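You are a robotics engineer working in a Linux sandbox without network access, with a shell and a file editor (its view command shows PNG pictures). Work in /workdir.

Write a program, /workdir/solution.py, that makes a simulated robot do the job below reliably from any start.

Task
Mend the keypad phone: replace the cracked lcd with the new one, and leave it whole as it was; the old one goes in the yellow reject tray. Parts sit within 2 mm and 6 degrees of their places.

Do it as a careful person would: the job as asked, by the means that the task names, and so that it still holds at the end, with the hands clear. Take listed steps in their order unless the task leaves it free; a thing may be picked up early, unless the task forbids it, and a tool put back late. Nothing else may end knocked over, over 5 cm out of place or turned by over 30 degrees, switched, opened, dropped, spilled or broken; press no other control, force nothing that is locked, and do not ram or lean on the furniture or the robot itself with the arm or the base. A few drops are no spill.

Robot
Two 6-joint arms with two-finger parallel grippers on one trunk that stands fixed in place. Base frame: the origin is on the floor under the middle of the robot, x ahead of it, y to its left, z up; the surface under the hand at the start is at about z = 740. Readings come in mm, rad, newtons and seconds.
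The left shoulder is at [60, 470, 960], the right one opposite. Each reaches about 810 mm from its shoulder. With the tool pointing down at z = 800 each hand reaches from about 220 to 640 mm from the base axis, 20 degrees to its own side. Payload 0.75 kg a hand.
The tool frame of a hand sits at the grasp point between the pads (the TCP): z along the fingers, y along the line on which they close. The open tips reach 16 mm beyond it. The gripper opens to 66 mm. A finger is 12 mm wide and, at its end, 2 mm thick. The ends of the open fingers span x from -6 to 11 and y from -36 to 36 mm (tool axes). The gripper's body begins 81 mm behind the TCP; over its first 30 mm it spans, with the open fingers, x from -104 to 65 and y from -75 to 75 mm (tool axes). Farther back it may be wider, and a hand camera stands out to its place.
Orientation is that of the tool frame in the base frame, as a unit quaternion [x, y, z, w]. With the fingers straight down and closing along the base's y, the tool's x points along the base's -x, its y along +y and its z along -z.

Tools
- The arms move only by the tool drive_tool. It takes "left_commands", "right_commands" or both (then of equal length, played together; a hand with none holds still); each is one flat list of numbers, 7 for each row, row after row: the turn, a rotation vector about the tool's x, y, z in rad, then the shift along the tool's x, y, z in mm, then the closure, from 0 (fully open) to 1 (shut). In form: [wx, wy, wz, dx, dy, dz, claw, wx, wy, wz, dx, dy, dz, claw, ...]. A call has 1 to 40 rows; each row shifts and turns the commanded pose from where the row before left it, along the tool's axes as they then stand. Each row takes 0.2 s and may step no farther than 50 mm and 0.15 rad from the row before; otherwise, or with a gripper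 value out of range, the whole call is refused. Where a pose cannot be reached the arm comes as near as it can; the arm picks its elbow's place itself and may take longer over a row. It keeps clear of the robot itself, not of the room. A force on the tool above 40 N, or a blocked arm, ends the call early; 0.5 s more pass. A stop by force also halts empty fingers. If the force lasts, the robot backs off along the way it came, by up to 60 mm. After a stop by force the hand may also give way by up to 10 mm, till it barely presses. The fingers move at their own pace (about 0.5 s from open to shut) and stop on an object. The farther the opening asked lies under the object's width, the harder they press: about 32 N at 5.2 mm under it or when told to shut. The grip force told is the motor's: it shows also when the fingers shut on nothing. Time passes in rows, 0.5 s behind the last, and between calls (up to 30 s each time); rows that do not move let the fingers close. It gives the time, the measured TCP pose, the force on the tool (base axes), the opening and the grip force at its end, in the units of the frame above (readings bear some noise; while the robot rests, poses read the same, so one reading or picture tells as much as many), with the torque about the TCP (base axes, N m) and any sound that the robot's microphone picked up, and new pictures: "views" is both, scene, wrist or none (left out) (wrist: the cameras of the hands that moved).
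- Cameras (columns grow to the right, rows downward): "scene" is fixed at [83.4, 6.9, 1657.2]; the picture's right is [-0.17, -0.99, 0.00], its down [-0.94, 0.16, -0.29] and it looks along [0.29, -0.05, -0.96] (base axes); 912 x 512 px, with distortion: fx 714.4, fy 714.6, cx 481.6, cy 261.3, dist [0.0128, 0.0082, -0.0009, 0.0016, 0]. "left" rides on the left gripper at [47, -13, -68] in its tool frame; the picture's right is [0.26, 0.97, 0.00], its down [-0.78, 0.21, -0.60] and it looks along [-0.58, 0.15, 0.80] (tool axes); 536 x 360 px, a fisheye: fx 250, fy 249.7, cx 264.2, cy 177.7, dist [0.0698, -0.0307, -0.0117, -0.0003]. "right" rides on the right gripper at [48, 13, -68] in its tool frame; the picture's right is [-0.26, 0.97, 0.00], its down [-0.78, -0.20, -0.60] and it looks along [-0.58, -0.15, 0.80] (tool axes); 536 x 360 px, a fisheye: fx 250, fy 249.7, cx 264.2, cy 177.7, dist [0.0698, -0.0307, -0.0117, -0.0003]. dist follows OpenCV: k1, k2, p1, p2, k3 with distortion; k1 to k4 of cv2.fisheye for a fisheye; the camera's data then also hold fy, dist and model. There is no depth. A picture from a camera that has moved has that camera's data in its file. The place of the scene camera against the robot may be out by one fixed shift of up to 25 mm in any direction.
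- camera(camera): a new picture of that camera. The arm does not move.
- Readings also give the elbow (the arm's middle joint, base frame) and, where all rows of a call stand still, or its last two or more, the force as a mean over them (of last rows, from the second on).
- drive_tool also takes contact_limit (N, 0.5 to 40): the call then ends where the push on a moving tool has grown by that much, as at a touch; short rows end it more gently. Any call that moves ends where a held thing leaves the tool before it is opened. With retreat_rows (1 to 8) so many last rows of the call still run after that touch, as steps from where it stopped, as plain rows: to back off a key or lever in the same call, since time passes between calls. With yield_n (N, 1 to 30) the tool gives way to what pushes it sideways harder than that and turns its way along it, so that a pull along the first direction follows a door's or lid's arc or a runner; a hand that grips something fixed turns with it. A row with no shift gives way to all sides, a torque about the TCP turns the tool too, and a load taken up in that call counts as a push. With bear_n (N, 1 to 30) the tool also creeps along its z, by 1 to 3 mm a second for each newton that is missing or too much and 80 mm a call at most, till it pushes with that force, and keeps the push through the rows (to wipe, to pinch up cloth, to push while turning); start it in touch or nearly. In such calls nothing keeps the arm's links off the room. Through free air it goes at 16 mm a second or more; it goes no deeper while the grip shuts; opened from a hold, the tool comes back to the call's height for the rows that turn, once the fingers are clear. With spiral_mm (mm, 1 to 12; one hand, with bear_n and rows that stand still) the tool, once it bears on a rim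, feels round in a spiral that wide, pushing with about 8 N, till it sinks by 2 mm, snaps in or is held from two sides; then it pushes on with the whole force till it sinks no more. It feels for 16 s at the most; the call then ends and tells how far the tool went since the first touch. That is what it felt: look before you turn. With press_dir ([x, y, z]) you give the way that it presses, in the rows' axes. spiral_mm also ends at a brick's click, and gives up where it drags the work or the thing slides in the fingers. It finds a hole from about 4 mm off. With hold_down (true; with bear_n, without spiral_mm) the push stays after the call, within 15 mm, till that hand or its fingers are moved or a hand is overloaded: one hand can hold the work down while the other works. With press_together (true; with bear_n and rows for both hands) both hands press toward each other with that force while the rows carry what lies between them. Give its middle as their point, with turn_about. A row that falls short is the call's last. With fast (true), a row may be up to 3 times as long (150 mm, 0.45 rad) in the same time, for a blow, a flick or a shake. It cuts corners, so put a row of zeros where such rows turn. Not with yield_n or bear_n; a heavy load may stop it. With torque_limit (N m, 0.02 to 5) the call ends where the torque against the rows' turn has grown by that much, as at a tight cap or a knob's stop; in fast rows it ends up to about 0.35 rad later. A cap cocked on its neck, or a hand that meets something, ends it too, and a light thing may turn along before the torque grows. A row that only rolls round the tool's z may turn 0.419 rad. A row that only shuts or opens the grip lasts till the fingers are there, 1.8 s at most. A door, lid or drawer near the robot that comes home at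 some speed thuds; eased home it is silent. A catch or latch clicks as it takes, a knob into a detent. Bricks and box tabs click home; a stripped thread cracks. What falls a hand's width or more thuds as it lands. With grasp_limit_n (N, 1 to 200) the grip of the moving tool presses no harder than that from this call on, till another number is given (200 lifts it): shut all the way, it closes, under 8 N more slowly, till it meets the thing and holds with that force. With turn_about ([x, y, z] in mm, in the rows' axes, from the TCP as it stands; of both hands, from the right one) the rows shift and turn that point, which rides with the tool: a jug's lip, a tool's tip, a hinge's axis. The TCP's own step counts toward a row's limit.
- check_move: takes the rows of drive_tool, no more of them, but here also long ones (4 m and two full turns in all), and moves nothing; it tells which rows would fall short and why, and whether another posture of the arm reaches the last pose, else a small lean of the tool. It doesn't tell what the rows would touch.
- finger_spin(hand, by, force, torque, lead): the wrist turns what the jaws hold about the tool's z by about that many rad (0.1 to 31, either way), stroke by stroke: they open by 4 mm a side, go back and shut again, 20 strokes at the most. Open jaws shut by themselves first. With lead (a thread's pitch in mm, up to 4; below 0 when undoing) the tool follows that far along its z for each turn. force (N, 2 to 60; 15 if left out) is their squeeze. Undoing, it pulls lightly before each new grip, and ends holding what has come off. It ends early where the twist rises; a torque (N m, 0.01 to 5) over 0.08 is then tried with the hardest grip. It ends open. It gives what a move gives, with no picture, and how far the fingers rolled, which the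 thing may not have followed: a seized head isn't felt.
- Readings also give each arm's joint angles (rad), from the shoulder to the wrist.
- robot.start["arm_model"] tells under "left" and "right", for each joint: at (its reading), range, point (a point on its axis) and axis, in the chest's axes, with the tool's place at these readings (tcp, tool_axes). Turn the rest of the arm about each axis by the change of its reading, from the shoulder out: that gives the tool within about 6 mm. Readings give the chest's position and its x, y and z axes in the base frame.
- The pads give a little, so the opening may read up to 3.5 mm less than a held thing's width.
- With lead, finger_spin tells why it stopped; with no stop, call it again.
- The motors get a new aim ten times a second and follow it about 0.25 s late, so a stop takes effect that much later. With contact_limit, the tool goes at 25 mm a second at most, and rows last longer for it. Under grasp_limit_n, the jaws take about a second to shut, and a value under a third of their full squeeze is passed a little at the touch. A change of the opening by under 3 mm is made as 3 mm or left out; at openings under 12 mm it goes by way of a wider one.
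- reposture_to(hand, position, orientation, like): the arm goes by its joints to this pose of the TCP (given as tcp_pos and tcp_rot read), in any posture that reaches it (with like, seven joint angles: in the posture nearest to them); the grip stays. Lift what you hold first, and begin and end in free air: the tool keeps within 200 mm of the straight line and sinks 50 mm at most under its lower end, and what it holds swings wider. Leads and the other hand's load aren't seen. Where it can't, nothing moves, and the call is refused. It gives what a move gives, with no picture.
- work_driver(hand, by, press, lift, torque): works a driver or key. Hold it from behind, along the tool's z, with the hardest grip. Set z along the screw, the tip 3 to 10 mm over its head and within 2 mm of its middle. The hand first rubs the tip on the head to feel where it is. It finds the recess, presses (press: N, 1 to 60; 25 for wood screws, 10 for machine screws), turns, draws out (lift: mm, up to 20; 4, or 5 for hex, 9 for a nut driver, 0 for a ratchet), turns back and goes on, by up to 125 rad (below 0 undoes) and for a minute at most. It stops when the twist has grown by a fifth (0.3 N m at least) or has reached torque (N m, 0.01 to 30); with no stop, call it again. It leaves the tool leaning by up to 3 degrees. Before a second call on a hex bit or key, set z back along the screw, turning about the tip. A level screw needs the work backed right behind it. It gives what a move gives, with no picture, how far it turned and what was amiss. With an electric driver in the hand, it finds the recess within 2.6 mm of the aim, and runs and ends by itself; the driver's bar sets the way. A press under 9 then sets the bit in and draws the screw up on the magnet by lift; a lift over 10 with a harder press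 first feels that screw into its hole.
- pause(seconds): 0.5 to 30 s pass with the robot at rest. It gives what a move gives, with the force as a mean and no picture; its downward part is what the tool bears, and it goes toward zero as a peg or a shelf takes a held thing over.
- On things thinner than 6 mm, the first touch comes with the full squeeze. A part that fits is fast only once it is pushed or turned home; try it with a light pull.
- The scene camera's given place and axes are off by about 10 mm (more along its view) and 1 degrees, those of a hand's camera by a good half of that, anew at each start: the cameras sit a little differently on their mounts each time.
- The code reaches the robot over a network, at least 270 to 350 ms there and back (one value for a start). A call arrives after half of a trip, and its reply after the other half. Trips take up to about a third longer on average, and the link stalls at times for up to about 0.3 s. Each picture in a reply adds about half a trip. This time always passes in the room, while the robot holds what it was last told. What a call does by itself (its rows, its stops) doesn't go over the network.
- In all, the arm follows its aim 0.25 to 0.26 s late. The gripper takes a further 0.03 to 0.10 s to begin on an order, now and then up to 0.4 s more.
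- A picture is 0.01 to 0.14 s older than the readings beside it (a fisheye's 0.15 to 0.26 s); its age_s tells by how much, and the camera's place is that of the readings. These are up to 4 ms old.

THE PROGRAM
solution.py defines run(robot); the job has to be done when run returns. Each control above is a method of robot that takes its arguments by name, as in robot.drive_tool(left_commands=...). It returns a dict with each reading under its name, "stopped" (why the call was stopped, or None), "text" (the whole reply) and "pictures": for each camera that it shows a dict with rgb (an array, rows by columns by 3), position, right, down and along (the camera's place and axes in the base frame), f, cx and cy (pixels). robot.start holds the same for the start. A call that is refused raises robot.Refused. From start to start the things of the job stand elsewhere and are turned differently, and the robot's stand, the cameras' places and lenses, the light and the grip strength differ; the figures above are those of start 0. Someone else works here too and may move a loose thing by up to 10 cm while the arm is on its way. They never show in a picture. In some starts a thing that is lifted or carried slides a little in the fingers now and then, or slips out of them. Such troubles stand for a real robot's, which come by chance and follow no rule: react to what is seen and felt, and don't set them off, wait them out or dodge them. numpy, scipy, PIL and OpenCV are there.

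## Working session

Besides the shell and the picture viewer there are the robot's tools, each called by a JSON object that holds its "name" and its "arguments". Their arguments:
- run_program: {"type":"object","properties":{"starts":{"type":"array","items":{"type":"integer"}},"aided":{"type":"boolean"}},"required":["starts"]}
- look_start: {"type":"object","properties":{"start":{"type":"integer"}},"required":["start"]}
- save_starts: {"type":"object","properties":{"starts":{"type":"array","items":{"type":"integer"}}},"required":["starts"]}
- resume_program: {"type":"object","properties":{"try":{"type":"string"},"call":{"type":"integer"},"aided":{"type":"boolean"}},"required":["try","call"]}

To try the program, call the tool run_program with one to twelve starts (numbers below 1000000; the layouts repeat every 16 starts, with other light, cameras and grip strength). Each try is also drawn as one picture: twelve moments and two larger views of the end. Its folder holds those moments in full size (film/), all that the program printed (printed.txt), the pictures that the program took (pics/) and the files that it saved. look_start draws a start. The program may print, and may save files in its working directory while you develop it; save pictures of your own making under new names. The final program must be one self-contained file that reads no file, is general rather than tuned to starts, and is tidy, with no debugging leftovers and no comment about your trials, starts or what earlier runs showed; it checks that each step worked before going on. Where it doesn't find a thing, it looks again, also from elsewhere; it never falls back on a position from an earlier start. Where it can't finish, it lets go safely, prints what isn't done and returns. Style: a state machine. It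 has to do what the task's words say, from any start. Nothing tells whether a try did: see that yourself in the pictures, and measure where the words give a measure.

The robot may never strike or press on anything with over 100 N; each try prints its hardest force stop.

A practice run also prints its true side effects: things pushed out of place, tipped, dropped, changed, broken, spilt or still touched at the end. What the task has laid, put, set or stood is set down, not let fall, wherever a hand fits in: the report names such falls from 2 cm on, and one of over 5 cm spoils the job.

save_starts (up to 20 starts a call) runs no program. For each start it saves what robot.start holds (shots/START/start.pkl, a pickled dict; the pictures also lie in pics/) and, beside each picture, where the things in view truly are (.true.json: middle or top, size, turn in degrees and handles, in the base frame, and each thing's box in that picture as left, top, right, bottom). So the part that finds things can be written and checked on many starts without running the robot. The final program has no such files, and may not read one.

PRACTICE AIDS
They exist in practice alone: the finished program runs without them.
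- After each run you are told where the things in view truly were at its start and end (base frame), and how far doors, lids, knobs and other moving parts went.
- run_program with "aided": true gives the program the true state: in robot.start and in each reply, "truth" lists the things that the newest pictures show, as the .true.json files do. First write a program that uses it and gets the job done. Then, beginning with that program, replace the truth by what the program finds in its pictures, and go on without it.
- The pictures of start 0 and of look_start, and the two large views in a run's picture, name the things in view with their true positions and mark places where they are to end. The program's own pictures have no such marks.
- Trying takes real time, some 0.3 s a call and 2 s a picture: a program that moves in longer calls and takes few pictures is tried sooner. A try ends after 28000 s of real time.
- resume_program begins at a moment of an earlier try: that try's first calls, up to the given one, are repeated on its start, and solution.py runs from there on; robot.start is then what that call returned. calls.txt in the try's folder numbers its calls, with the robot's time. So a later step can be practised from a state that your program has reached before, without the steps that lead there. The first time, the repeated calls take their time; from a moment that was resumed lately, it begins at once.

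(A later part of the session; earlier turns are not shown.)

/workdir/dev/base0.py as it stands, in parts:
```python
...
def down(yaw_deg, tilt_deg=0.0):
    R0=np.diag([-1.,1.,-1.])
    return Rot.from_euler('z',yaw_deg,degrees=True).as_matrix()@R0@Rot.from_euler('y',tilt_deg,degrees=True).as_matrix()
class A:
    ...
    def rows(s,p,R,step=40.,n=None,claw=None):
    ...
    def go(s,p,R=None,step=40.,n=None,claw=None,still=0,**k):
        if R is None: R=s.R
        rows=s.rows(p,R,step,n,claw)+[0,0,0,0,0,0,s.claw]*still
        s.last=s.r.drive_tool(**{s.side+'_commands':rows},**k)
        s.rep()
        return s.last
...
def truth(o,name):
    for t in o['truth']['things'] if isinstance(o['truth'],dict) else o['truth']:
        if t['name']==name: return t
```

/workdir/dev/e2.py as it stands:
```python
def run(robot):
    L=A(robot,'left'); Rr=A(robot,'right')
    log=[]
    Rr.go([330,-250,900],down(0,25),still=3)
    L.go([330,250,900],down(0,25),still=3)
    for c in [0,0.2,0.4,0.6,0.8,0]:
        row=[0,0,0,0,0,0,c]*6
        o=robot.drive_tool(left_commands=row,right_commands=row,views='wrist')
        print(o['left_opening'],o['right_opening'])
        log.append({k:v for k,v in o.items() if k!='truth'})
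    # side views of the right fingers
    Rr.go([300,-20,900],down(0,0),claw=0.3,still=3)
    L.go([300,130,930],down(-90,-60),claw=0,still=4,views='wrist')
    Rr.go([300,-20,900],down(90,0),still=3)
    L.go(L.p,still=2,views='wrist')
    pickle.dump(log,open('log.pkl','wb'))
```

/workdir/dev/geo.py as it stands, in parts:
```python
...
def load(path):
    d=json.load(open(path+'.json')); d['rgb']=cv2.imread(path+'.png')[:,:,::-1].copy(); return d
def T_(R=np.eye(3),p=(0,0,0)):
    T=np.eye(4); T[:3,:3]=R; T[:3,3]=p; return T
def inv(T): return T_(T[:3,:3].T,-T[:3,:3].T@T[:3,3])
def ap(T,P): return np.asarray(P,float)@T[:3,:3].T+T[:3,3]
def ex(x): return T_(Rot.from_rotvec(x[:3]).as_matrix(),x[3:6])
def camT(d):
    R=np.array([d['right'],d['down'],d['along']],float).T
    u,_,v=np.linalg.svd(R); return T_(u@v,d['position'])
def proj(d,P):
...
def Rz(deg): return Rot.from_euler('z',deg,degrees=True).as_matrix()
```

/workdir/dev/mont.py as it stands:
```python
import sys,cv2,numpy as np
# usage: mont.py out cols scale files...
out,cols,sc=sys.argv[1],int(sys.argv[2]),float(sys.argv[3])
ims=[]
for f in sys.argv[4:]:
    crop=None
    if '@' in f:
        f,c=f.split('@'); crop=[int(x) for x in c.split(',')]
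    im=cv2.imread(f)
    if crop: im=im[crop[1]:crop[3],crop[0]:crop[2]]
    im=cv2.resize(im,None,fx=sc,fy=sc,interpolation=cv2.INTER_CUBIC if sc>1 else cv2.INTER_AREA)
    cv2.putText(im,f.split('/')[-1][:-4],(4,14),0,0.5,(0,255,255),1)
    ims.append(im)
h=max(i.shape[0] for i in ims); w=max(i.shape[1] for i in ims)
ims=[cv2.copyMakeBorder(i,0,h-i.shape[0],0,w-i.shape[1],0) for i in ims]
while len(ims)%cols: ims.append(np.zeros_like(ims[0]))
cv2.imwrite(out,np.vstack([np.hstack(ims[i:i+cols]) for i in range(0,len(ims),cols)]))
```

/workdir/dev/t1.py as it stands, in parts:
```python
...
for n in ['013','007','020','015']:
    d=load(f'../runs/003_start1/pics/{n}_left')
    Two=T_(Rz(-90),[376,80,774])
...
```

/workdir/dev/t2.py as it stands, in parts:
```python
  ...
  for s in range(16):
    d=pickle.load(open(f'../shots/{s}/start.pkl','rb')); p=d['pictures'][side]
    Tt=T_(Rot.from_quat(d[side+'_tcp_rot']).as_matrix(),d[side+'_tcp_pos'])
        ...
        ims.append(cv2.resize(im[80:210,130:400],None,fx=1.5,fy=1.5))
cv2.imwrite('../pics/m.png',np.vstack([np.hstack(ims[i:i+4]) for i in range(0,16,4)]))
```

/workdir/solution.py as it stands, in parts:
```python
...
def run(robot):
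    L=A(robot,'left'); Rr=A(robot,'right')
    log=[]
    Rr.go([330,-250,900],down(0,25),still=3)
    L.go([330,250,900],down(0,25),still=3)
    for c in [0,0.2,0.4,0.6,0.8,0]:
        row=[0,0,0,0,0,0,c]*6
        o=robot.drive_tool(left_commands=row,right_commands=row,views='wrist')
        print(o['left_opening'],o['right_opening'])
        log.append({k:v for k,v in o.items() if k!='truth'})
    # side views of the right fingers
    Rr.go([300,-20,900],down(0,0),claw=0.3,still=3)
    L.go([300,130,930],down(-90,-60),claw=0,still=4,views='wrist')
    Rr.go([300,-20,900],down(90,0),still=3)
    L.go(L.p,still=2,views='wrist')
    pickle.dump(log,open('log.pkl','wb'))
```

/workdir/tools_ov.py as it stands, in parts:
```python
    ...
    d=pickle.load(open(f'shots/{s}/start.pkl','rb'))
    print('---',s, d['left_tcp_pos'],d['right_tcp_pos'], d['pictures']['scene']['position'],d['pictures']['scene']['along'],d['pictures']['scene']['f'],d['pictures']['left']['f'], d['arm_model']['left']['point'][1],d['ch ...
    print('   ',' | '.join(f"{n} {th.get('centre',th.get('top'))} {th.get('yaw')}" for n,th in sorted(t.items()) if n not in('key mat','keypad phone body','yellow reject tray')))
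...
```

View /workdir/pics/m.png

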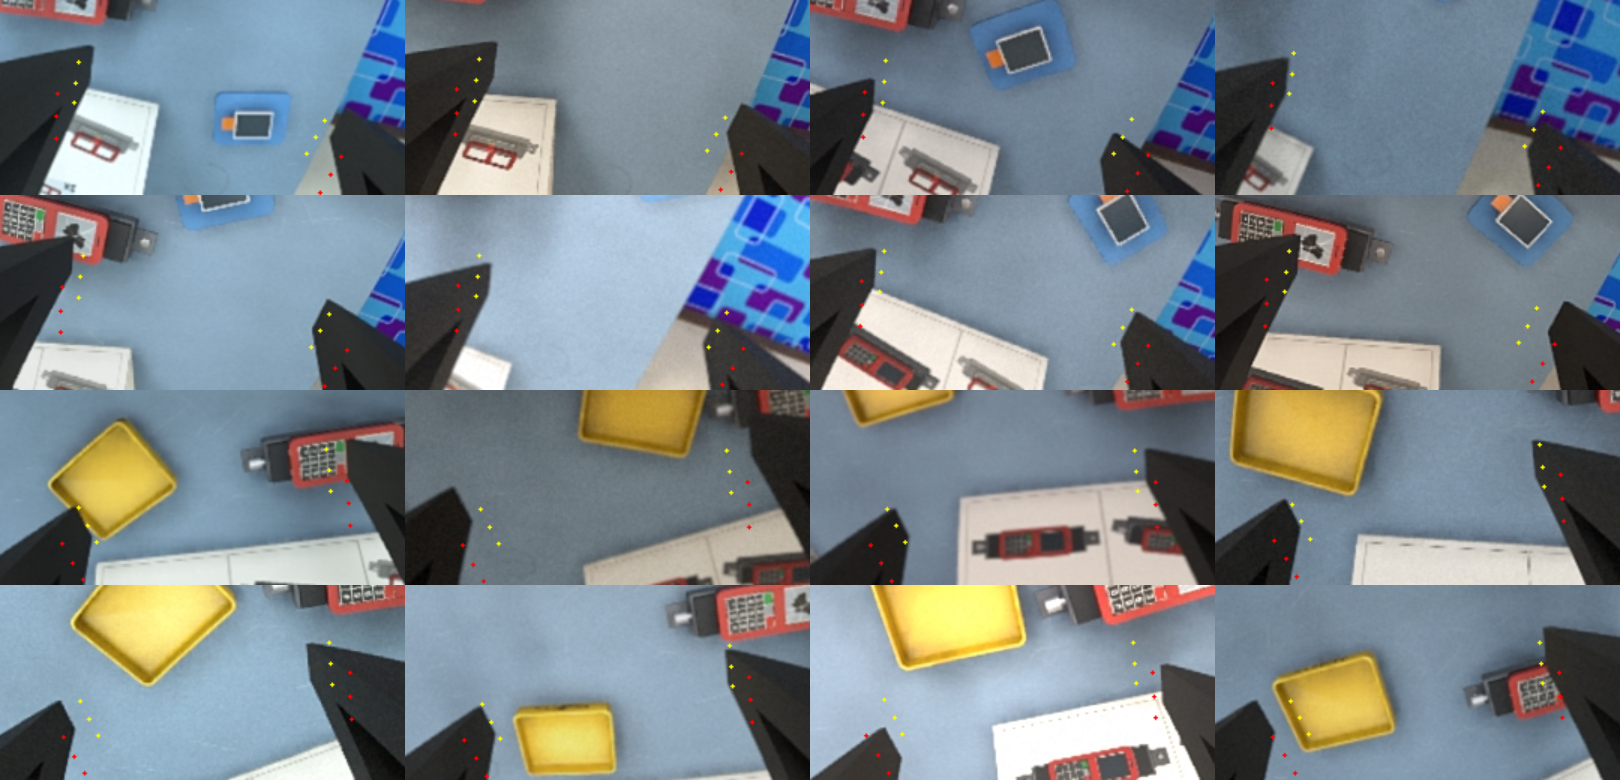

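View /workdir/pics/m2.png

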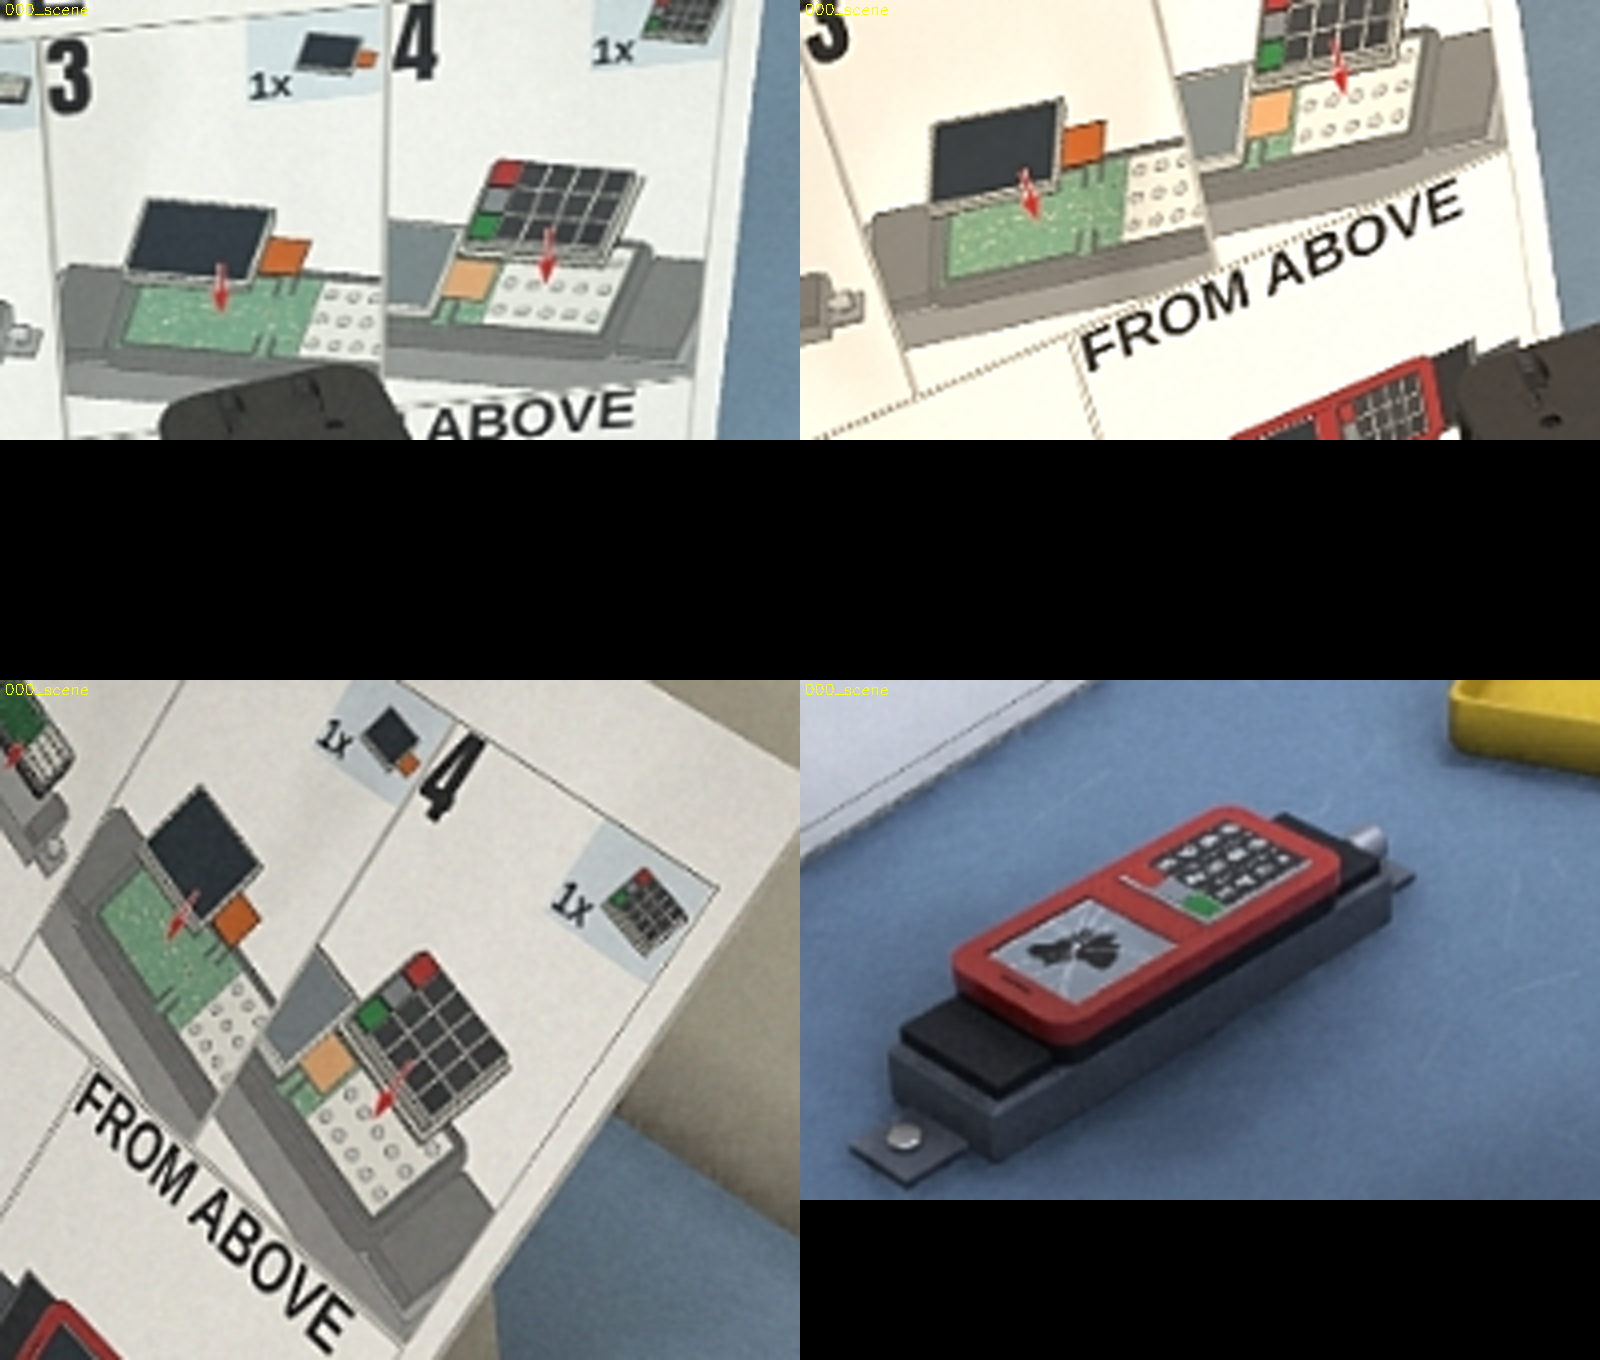

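```bash
cd /workdir; P=runs/004_start7/pics; python3 dev/mont.py pics/m.png 3 1 $P/00{3,6,9}_left.png $P/00{3,6}_right.png $P/014_left.png;  python3 dev/mont.py pics/m2.png 2 2.5 $P/014_left.png@140,20,400,260 $P/017_left.png@140,20,400,260; echo ok
```

```text
ok
```

View /workdir/pics/m.png

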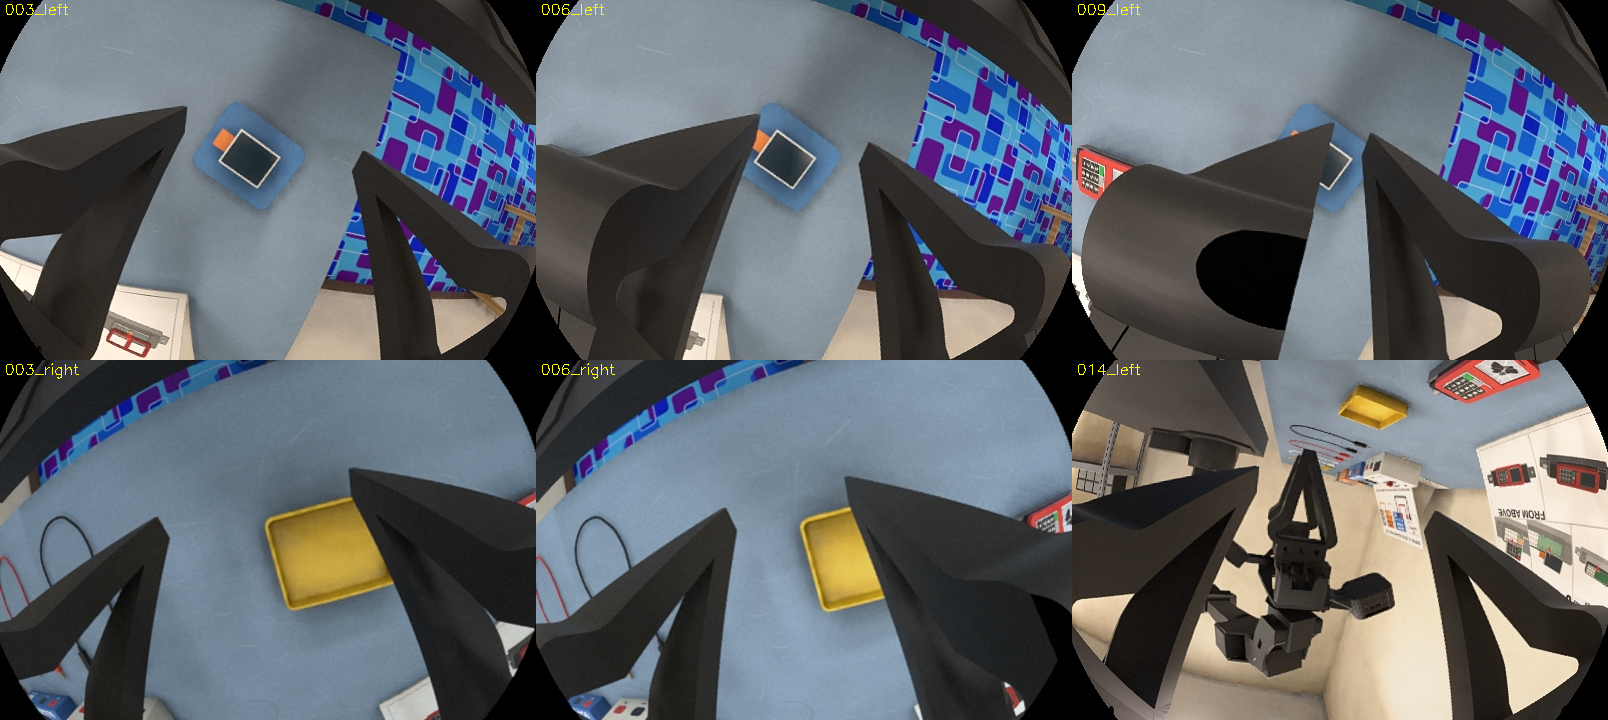

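View /workdir/pics/m2.png

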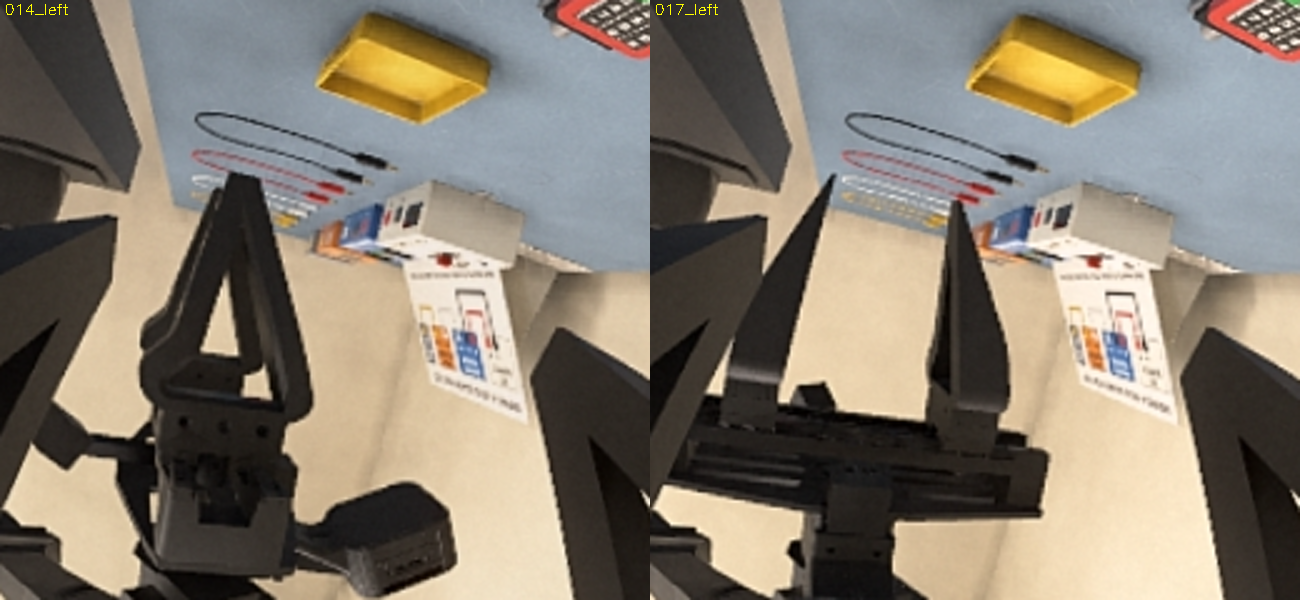

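```bash
ls /workdir /workdir/dev /workdir/runs
```

```text
/workdir:
dev
pics
runs
shots
solution.py
start0
tools_ov.py

/workdir/dev:
base0.py
e1.py
e2.py
geo.py
mont.py
t1.py
t2.py

/workdir/runs:
002_start1
003_start1
004_start10
004_start15
004_start4
004_start5
004_start7
004_start9
```

```bash
cd /workdir/dev; cat >> geo.py <<'E'
def samp(img,uv):
    sh=uv.shape[:-1]; u=uv.reshape(-1,2).astype(np.float32); n=len(u); m=(-n)%256
    u=np.vstack([u,np.zeros((m,2),np.float32)]).reshape(-1,256,2)
    r=cv2.remap(img,u[...,0],u[...,1],cv2.INTER_LINEAR,borderMode=cv2.BORDER_REPLICATE)
    return r.reshape((-1,)+img.shape[2:])[:n].reshape(sh+img.shape[2:])
def edges(img,uv,nr,reach):
    """offset along nr of the steepest rise of img"""
    t=np.arange(-reach-1.5,reach+1.51,0.5); tg=nr[:,::-1]*[1,-1]
    pr=sum(samp(img,uv[:,None]+t[None,:,None]*nr[:,None]+a*tg[:,None]) for a in(-1,0,1))/3
    g=(pr[:,4:]-pr[:,:-4])+(pr[:,3:-1]-pr[:,1:-3]); tt=t[2:-2]
    w=g*np.exp(-0.5*(tt/(reach*1.2))**2)
    i=np.clip(w.argmax(1),1,len(tt)-2); r=np.arange(len(uv))
    a,b,c=g[r,i-1],g[r,i],g[r,i+1]; den=a-2*b+c
    off=tt[i]+0.5*np.clip(np.where(den<-1e-6,0.5*(a-c)/np.minimum(den,-1e-6),0),-1,1)
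    return off,np.where((b>=a)&(b>=c),b,0)/1.5
E
cat > fing.py <<'E'
from geo import *
NOM={}
for side,s in(('left',1),('right',-1)):
    R=np.array([[.2565*s,.9665,0],[0,0,0],[-.576,.153*s,.803]]); R[0]/=np.linalg.norm(R[0]); R[2]-=R[0]*(R[0]@R[2]); R[2]/=np.linalg.norm(R[2]); R[1]=np.cross(R[2],R[0])
    NOM[side]=T_(R.T,[47.7,-12.6*s,-67.7])
def lines(m,op):
    x1,x2,z,y0,ya0,xa,ya,xb,yb,zt=m
    P=[];D=[];O=[]
    for s in(-1,1):
        h=op/2+y0
        for a,b,n in(((x1,h+ya0,z),(xa,h+ya,z-30),14),((x2,h,z),(xb,h+yb,z-30),14),((x1,h,z),(x2,h,z+zt),7)):
            a=np.array(a)*[1,s,1];b=np.array(b)*[1,s,1]
            t=np.linspace(0.07,1,n) if n>7 else np.linspace(0.2,0.8,n)
            P+=list(a+t[:,None]*(b-a)); D+=[(b-a)/np.linalg.norm(b-a)]*n
            O+=[np.array([2,s*(h+2),z-15])]*n
    return np.array(P),np.array(D),np.array(O)
def uvn(p,X,P,D,O):
    Xi=inv(X); u=proj(p,ap(Xi,P)); t=proj(p,ap(Xi,P+0.3*D))-u; t/=np.linalg.norm(t,axis=1)[:,None]
    n=t[:,::-1]*[1,-1]; s=np.sign(((u-proj(p,ap(Xi,O)))*n).sum(1)); return u,n*s[:,None]
def V(p): return cv2.GaussianBlur(p['rgb'].max(2).astype(np.float32),(0,0),0.6)
def coarse(views,X0,m):
    best=(-1e9,None)
    vs=[(p,cv2.GaussianBlur(np.minimum(V(p),110),(0,0),1.5),lines(m,op)) for p,op in views]
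    for dz in(-8,-4,0,4,8):
      for dx in np.arange(-10,10.1,1):
        for dy in np.arange(-10,10.1,1):
            X=X0@T_(p=[dx,dy,dz]); sc=0
            for p,v,L in vs[:1]:
                u,n=uvn(p,X,*L); sc+=(samp(v,u+2.5*n)-samp(v,u-2.5*n)).sum()
            if sc>best[0]: best=(sc,X)
    return best[1]
if __name__=='__main__':
    cams=[]
    for s in(4,5,7,9,10,15):
        log=pickle.load(open(f'../runs/004_start{s}/log.pkl','rb'))
        for side in NOM: cams.append((side,[(o['pictures'][side],o[side+'_opening']) for o in log[:3]]))
    for s in (0,1,2,3,6,8,11,12,13,14):
        o=pickle.load(open(f'../shots/{s}/start.pkl','rb'))
        for side in NOM: cams.append((side,[(o['pictures'][side],66.)]))
    m=np.array([4.5,-4.5,16,0,0.5,16,8,-12,0,0.])
    Xs=[coarse(v,NOM[s],m) for s,v in cams]
    xs=np.array([np.r_[0,0,0,(inv(NOM[s])@X)[:3,3]] for (s,v),X in zip(cams,Xs)])
    for it,reach in enumerate([10,8,6,4,3,2,2]):
        obs=[]
        for ci,(s,views) in enumerate(cams):
            for p,op in views:
                u,n=uvn(p,NOM[s]@ex(xs[ci]),*lines(m,op)); off,st=edges(V(p),u,n,reach)
                obs.append((ci,p,op,u+off[:,None]*n,n,(st>15)*1.))
        def res(x):
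            mm=x[:10]; xx=x[10:].reshape(-1,6); r=[]
            for ci,p,op,q,n,w in obs:
                u=proj(p,ap(inv(NOM[cams[ci][0]]@ex(xx[ci])),lines(mm,op)[0])); r.append(((u-q)*n).sum(1)*w/0.3)
            r=np.concatenate(r); sc=max(reach/2,1)
            r=r/np.sqrt(1+(r/sc/2)**2)**0.75
            return np.r_[r,(xx/[.007,.007,.007,3,3,3]).ravel(),(mm[2]-16)*10,mm[3]*10,mm[8]*0.3]
        from scipy.sparse import lil_matrix
        x0=np.r_[m,xs.ravel()]; S=lil_matrix((len(res(x0)),len(x0))); S[:,:10]=1; k=0
        for ci,p,op,q,n,w in obs: S[k:k+len(w),10+6*ci:16+6*ci]=1; k+=len(w)
        for j in range(xs.size): S[k+j,10+j]=1
        r=least_squares(res,x0,jac_sparsity=S,x_scale='jac',max_nfev=25,tr_options=dict(atol=1e-12,btol=1e-12,maxiter=2000))
        m=r.x[:10]; xs=r.x[10:].reshape(-1,6); print(m,np.median(abs(r.fun[:k]))*0.3)
    print(np.c_[np.degrees(xs[:,:3]),xs[:,3:]][:12]); print(xs.mean(0),xs.std(0)*[57,57,57,1,1,1])
    pickle.dump((m,xs),open('fing.pkl','wb'))
    ims=[]
    for ci,p,op,q,n,w in obs[:36:7]:
        im=cv2.resize(p['rgb'][70:290,100:440,::-1],None,fx=1.5,fy=1.5)
        for a in proj(p,ap(inv(NOM[cams[ci][0]]@ex(xs[ci])),lines(m,op)[0])): cv2.circle(im,(int((a[0]-99.5)*1.5),int((a[1]-69.5)*1.5)),1,(0,0,255),-1)
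        ims.append(im)
    cv2.imwrite('../pics/m.png',np.vstack([np.hstack(ims[:3]),np.hstack(ims[3:])]))
E
time python3 fing.py
```

```text
[  8.75  -1.41  15.94   0.07   0.95  15.42  15.38 -11.44   2.56  -0.1 ] 0.1325809658029706
[  8.57  -1.25  15.93  -0.03   2.34  14.67  14.74 -11.9    2.9    0.08] 0.07975733771695408
[  8.51  -1.23  15.93  -0.05   2.24  14.63  14.87 -11.89   2.91   0.04] 0.06933387149231755
[  8.5   -1.23  15.93  -0.04   2.3   14.64  14.84 -11.87   2.9    0.1 ] 0.06490385364516765
[  8.49  -1.24  15.93  -0.04   2.3   14.64  14.83 -11.86   2.9    0.08] 0.064041152337458
[  8.47  -1.26  15.93  -0.04   2.27  14.6   14.83 -11.9    2.9    0.07] 0.06059064134725116
[  8.48  -1.25  15.92  -0.05   2.27  14.61  14.85 -11.92   2.91   0.07] 0.059680488324910796
[[ -0.17  -0.12  -0.36   1.38   1.14   0.79]
 [  1.     0.05  -0.85   4.62  -0.36  -1.34]
 [  0.37   0.22  -0.23   1.43  -2.12 -11.74]
 [ -0.17   0.19  -0.29   0.15  -3.57  -3.07]
 [  0.03   0.27  -0.02  -3.91   0.49   5.59]
 [  0.04   0.     0.28   3.64  -2.32  13.12]
 [ -0.    -0.1    0.07  -0.73   3.45  -8.51]
 [ -0.21   0.01  -0.     1.95  -0.76   7.63]
 [ -0.35  -0.03  -0.17   0.03  -0.79   9.79]
 [ -0.94  -0.1   -0.07   2.35   4.32   3.3 ]
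 [  0.42   0.2   -0.33   5.03  -0.78  -0.66]
 [  0.35  -0.6   -1.01  -1.29  -3.22   1.81]]
[ 0.    0.   -0.    0.64 -1.18  1.76] [0.39 0.35 0.43 2.88 2.9  5.89]
real	1m4.506s
user	1m4.116s
sys	0m0.193s
```

View /workdir/pics/m.png

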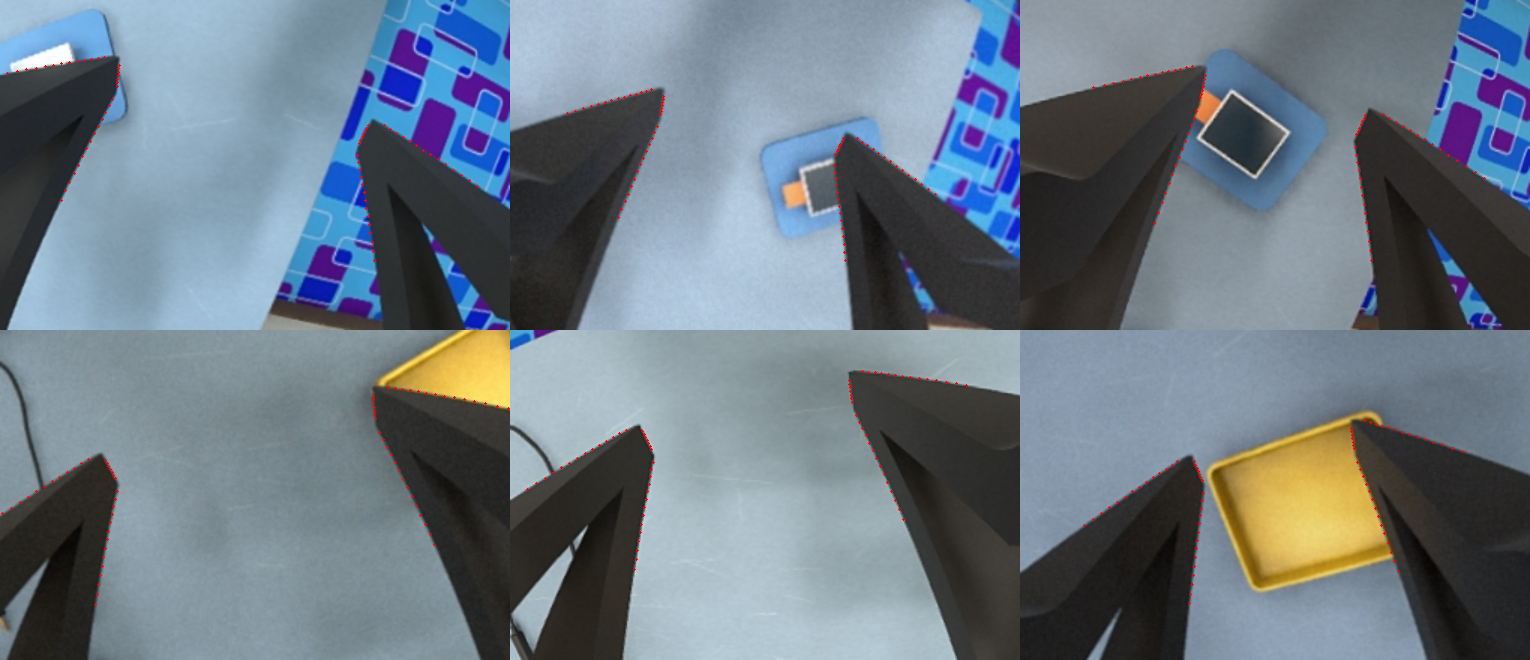

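```bash
cd /workdir/dev; cat > t3.py <<'E'
from geo import *
from fing import *
m,xs=pickle.load(open('fing.pkl','rb'))
def calib(side,views):
    X=coarse(views,NOM[side],m); x=np.r_[0,0,0,(inv(NOM[side])@X)[:3,3]]
    for reach in(8,5,3,2):
        obs=[]
        for p,op in views:
            L=lines(m,op); u,n=uvn(p,NOM[side]@ex(x),*L); off,st=edges(V(p),u,n,reach); obs.append((p,L[0],u+off[:,None]*n,n,st>15))
        def res(x):
            r=np.concatenate([((proj(p,ap(inv(NOM[side]@ex(x)),P))-q)*n).sum(1)*w/0.3 for p,P,q,n,w in obs])
            return np.r_[r/np.sqrt(1+(r/reach)**2)**0.75,x/[.007,.007,.007,3,3,6]]
        x=least_squares(res,x).x
    return NOM[side]@ex(x),x
def box(x0,x1,hw,z,depth,inward=False,cut=1.5,n=(14,8)):
    P=[];N=[]
    for s in(-1,1):
        for x in np.linspace(x0+cut,x1-cut,n[0]): P.append((x,s*hw,z));N.append((0,s,0))
        for y in np.linspace(-hw+cut,hw-cut,n[1]): P.append((x0 if s<0 else x1,y,z));N.append((s,0,0))
    P=np.array(P,float);N=np.array(N,float)*(-1 if inward else 1)
    return P,N,np.full(len(P),float(depth))
def fascia(g):
    L,W,d,a1,b1,h1,a2,b2,h2,dw=g
    return [np.concatenate(a) for a in zip(box(-L,L,W,0,d,cut=10,n=(30,10)),box(a1,b1,h1,0,dw,True),box(a2,b2,h2,0,dw,True))]
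def seen(M,T):
    P,N,D=M; c=inv(T)[:3,3]; vis=((c-P)*N).sum(1)>0
    return P-np.outer(vis*D,[0,0,1])
def uvn2(p,T,P,N):
    u=proj(p,ap(T,P)); t=proj(p,ap(T,P+0.3*np.cross([0,0,1],N)))-u; t/=np.linalg.norm(t,axis=1)[:,None]
    n=t[:,::-1]*[1,-1]; s=np.sign(((proj(p,ap(T,P+0.3*N))-u)*n).sum(1)); return u,n*s[:,None]
if __name__=='__main__':
    D='../runs/003_start1/pics/'
    X,x=calib('left',[(load(D+'002_left'),66),(load(D+'009_left'),50),(load(D+'013_left'),66)]); print(x)
    names=['002','006','007','009','013','014','015','016','020']
    pics=[load(D+n+'_left') for n in names]
    Two=T_(Rz(-90),[376,80,774])
    g=np.array([57,25,7,-46,-7.5,17.3,3.5,49,18,1.5])
    red=[cv2.GaussianBlur(p['rgb'][...,1].astype(np.float32)-p['rgb'][...,0],(0,0),0.6) for p in pics]
    Ts=[]
    for p,r in zip(pics,red):
        T0=inv(camT(p)@inv(NOM['left'])@X)@Two; best=(-1e9,0); rb=cv2.GaussianBlur(r,(0,0),2); M=fascia(g)
        for dx in range(-14,15,2):
            for dy in range(-14,15,2):
                for dz in(-6,0,6):
                    T=T0@T_(p=[dx,dy,dz]); u,n=uvn2(p,T,seen(M,T),M[1]); sc=(samp(rb,u+3*n)-samp(rb,u-3*n)).sum()
                    if sc>best[0]: best=(sc,T)
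        Ts.append(best[1])
    for reach in(8,6,4,3,2,2):
        obs=[]
        for p,r,T in zip(pics,red,Ts):
            M=fascia(g); u,n=uvn2(p,T,seen(M,T),M[1]); off,st=edges(r,u,n,reach); obs.append((u+off[:,None]*n,n,st>25))
        def res(x):
            M=fascia(x[:10]); r=np.concatenate([((proj(p,ap(T@ex(xx),seen(M,T)))-q)*n).sum(1)*w/0.3 for p,T,xx,(q,n,w) in zip(pics,Ts,x[10:].reshape(-1,6),obs)])
            return np.r_[r/np.sqrt(1+(r/reach)**2)**0.75,(x[0]-57)*100,(x[:10]-g)*(0.1 if reach<5 else 30)]
        r=least_squares(res,np.r_[g,np.zeros(6*len(Ts))],x_scale='jac',max_nfev=15); g=r.x[:10]; Ts=[T@ex(xx) for T,xx in zip(Ts,r.x[10:].reshape(-1,6))]
        print(g,np.median(abs(r.fun[r.fun!=0]))*0.3)
    for n,p,T in zip(names,pics,Ts):
        rd=camT(p)@inv(NOM['left']); tr=Two@inv(T)@inv(X)
        print(n,'read',rd[:3,3],'true-read',tr[:3,3]-rd[:3,3],'rot base',np.degrees(Rot.from_matrix(tr[:3,:3]@rd[:3,:3].T).as_rotvec()),'rot tool',np.degrees(Rot.from_matrix(rd[:3,:3].T@tr[:3,:3]).as_rotvec()))
E
time python3 t3.py
```

```text
[ 0.01  0.01  0.   -3.63  2.74 -1.79]
[ 56.95  24.83   6.88 -46.35  -7.54  18.04   3.5   49.21  18.17   0.94] 0.13524980996560054
[ 56.97  24.92   6.75 -46.54  -7.55  18.19   3.53  49.27  18.24   0.7 ] 0.1169730622981829
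[ 57.    25.06   6.18 -46.55  -7.52  18.23   3.64  49.24  18.24   0.44] 0.08779701332311801
[ 57.    25.06   6.18 -46.54  -7.5   18.24   3.66  49.25  18.24   0.46] 0.0863413406895925
[ 57.    25.04   6.19 -46.49  -7.49  18.2    3.66  49.23  18.21   0.42] 0.07356522321452741
[ 57.    25.05   6.19 -46.55  -7.5   18.22   3.65  49.23  18.23   0.44] 0.07786449605618391
002 read [374.26 110.21 900.27] true-read [2.93 5.88 2.45] rot base [1.48 0.31 0.14] rot tool [ 0.3   1.48 -0.14]
006 read [377.22 105.15 844.13] true-read [2.97 1.58 8.48] rot base [ 1.38 -0.02 -2.45] rot tool [-0.01  1.37  2.46]
007 read [376.23 105.62 815.43] true-read [3.23 1.66 7.83] rot base [ 1.39 -0.02 -2.48] rot tool [-0.01  1.38  2.48]
009 read [374.62  61.75 810.5 ] true-read [ 2.82  2.32 -2.01] rot base [ 1.33 -0.32 -2.49] rot tool [-0.32  1.34  2.48]
013 read [376.15 101.79 810.29] true-read [ 3.82 -1.62 -0.95] rot base [-1.55  0.61 -2.03] rot tool [-0.3  -1.54  2.1 ]
014 read [374.48 101.79 801.81] true-read [ 0.13  1.   -2.69] rot base [ 3.97 -1.25 -4.22] rot tool [0.56 4.03 4.31]
015 read [376.7   84.31 810.69] true-read [ 4.32  2.13 -1.21] rot base [ 1.82 -0.25 -4.51] rot tool [ 0.27 -0.26  4.86]
016 read [375.81  83.62 801.3 ] true-read [ 3.31  2.19 -1.63] rot base [ 1.47 -2.28 -3.01] rot tool [-1.45 -2.29  3.01]
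020 read [412.78 104.31 892.76] true-read [-3.26  3.44 -5.15] rot base [ 1.19 -0.13 -1.47] rot tool [-1.83 -0.19  0.47]
real	0m6.877s
user	0m10.596s
sys	0m0.148s
```

```bash
cd /workdir; cat > dev/e3.py <<'E'
def run(robot):
    L=A(robot,'left'); Rr=A(robot,'right'); A.rep=lambda s:None
    log=[]
    def rec(o,tag): log.append((tag,L.p.copy(),L.R.copy(),{k:v for k,v in o.items() if k!='truth'}))
    Rr.go([300,-300,1000])
    f=truth(robot.start,'fascia')['centre']
    c=np.array([f[0],f[1]+15,810.])
    L.go(c+[0,0,100],down(-90))
    rec(L.go(c,still=4,views='wrist'),'down100')
    rec(L.go(c,still=4,views='wrist'),'wait')
    rec(L.go(c,still=20,views='wrist'),'wait4s')
    for ax,name in enumerate('xyz'):
        for d in (3,6,12,9,6,0,-3,-6,0):
            p=c.copy(); p[ax]+=d
            rec(L.go(p,still=3,views='wrist'),f'{name}{d}')
    for ax,name in enumerate('xyz'):
        for d in (2,5,3,0,-3,0):
            w=np.zeros(3); w[ax]=np.radians(d)
            rec(L.go(c,Rot.from_rotvec(w).as_matrix()@down(-90),still=3,views='wrist'),f'r{name}{d}')
    rec(L.go(c,claw=0.35,still=5,views='wrist'),'claw')
    pickle.dump(log,open('log.pkl','wb'))
E
cat dev/base0.py dev/e3.py > solution.py
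cat > dev/t4.py <<'E'
from t3 import *
import sys
G=np.array([57,25,6.2,-46.5,-7.5,18.2,3.65,49.25,18.2,0.45]); M=fascia(G)
def fitf(p,T0,search=True):
    r=cv2.GaussianBlur(p['rgb'][...,1].astype(np.float32)-p['rgb'][...,0],(0,0),0.6); rb=cv2.GaussianBlur(r,(0,0),2); best=(-1e9,0)
    for dx in range(-14,15,2):
        for dy in range(-14,15,2):
            T=T0@T_(p=[dx,dy,0]); u,n=uvn2(p,T,seen(M,T),M[1]); sc=(samp(rb,u+3*n)-samp(rb,u-3*n)).sum()
            if sc>best[0]: best=(sc,T)
    T=best[1]
    for reach in(10,8,5,3,2,2):
        P=seen(M,T); u,n=uvn2(p,T,P,M[1]); off,st=edges(r,u,n,reach); q=u+off[:,None]*n
        def res(x):
            r=((proj(p,ap(T@ex(x),P))-q)*n).sum(1)*(st>25)/0.3; return r/np.sqrt(1+(r/reach)**2)**0.75
        T=T@ex(least_squares(res,np.zeros(6),x_scale='jac').x)
    return T
if __name__=='__main__':
    log=pickle.load(open(sys.argv[1]+'/log.pkl','rb'))
    X,x=calib('left',[(log[i][3]['pictures']['left'],log[i][3]['left_opening']) for i in(0,-1)]); print(x)
    Two=T_(Rz(-90),log[0][1]+[0,-15,774-810]); rows=[]
    for tag,pc,Rc,o in log:
        p=o['pictures']['left']; rd=T_(Rot.from_quat(o['left_tcp_rot']).as_matrix(),o['left_tcp_pos'])
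        T=fitf(p,inv(rd@X)@Two); tr=Two@inv(T)@inv(X)
        rv=lambda a,b:np.degrees(Rot.from_matrix(a@b.T).as_rotvec())
        f=lambda v:' '.join(f'{a:5.1f}' for a in v)
        print(f'{tag:7}','rd-cmd',f(rd[:3,3]-pc),'|',f(rv(rd[:3,:3],Rc)),' tr-rd',f(tr[:3,3]-rd[:3,3]),'|',f(rv(tr[:3,:3],rd[:3,:3])))
        rows.append((tag,pc,Rc,rd,tr,o['left_joint angles'],o['left_contact_force']))
    pickle.dump(rows,open(sys.argv[1]+'/rows.pkl','wb'))
E
```

```text
(no output)
```

{"name": "run_program", "arguments": {"starts": [9], "aided": true}}

```text
start 9: the program ran to its end; ended at 99 s after 51 calls; force stops 0; side effects: none; picture: runs/005_start9/film.png
truly, at the start (base frame, mm): key mat middle [376.0, 53.0, 772.0], turned -90.0 degrees; keypad phone body middle [376.0, 80.0, 764.0], turned -90.0 degrees; new lcd middle [323.0, 258.0, 754.0], turned -74.0 degrees; fascia middle [376.0, 80.0, 770.0], turned -90.0 degrees; cracked lcd middle [376.0, 100.0, 770.0], turned -90.0 degrees; yellow reject tray top [342.0, -118.0, 744.0], turned -74.0 degrees; reject tray middle [342.0, -118.0, 751.0], turned -74.0 degrees; spares board middle [321.0, 265.0, 746.0], turned -74.0 degrees; keypad leaflet middle [676.0, -8.0, 873.0], turned -96.0 degrees; black test plug middle [395.0, -420.0, 745.0], turned -90.0 degrees
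truly, at the end (base frame, mm): key mat middle [376.0, 53.0, 772.0], turned -90.0 degrees; keypad phone body middle [376.0, 80.0, 764.0], turned -90.0 degrees; new lcd middle [323.0, 258.0, 754.0], turned -74.0 degrees; fascia middle [376.0, 80.0, 770.0], turned -90.0 degrees; cracked lcd middle [376.0, 100.0, 770.0], turned -90.0 degrees; yellow reject tray top [342.0, -118.0, 744.0], turned -74.0 degrees; spares board middle [321.0, 265.0, 746.0], turned -74.0 degrees; reject tray middle [342.0, -118.0, 751.0], turned -74.0 degrees; black test plug middle [395.0, -420.0, 745.0], turned -90.0 degrees; keypad leaflet middle [676.0, -8.0, 873.0], turned -96.0 degrees; black test lead middle [268.0, -470.0, 742.0]; black test plug middle [395.0, -520.0, 745.0], turned -90.0 degrees; supply switch middle [536.0, -503.0, 817.0], slid to 0.0 (shut 0.0, open 14.0)
truly, parts that move: supply switch slides from 0 (shut) to 14 (open) mm: 0 at the start, 0 to 0 on the way, 0 at the end
```

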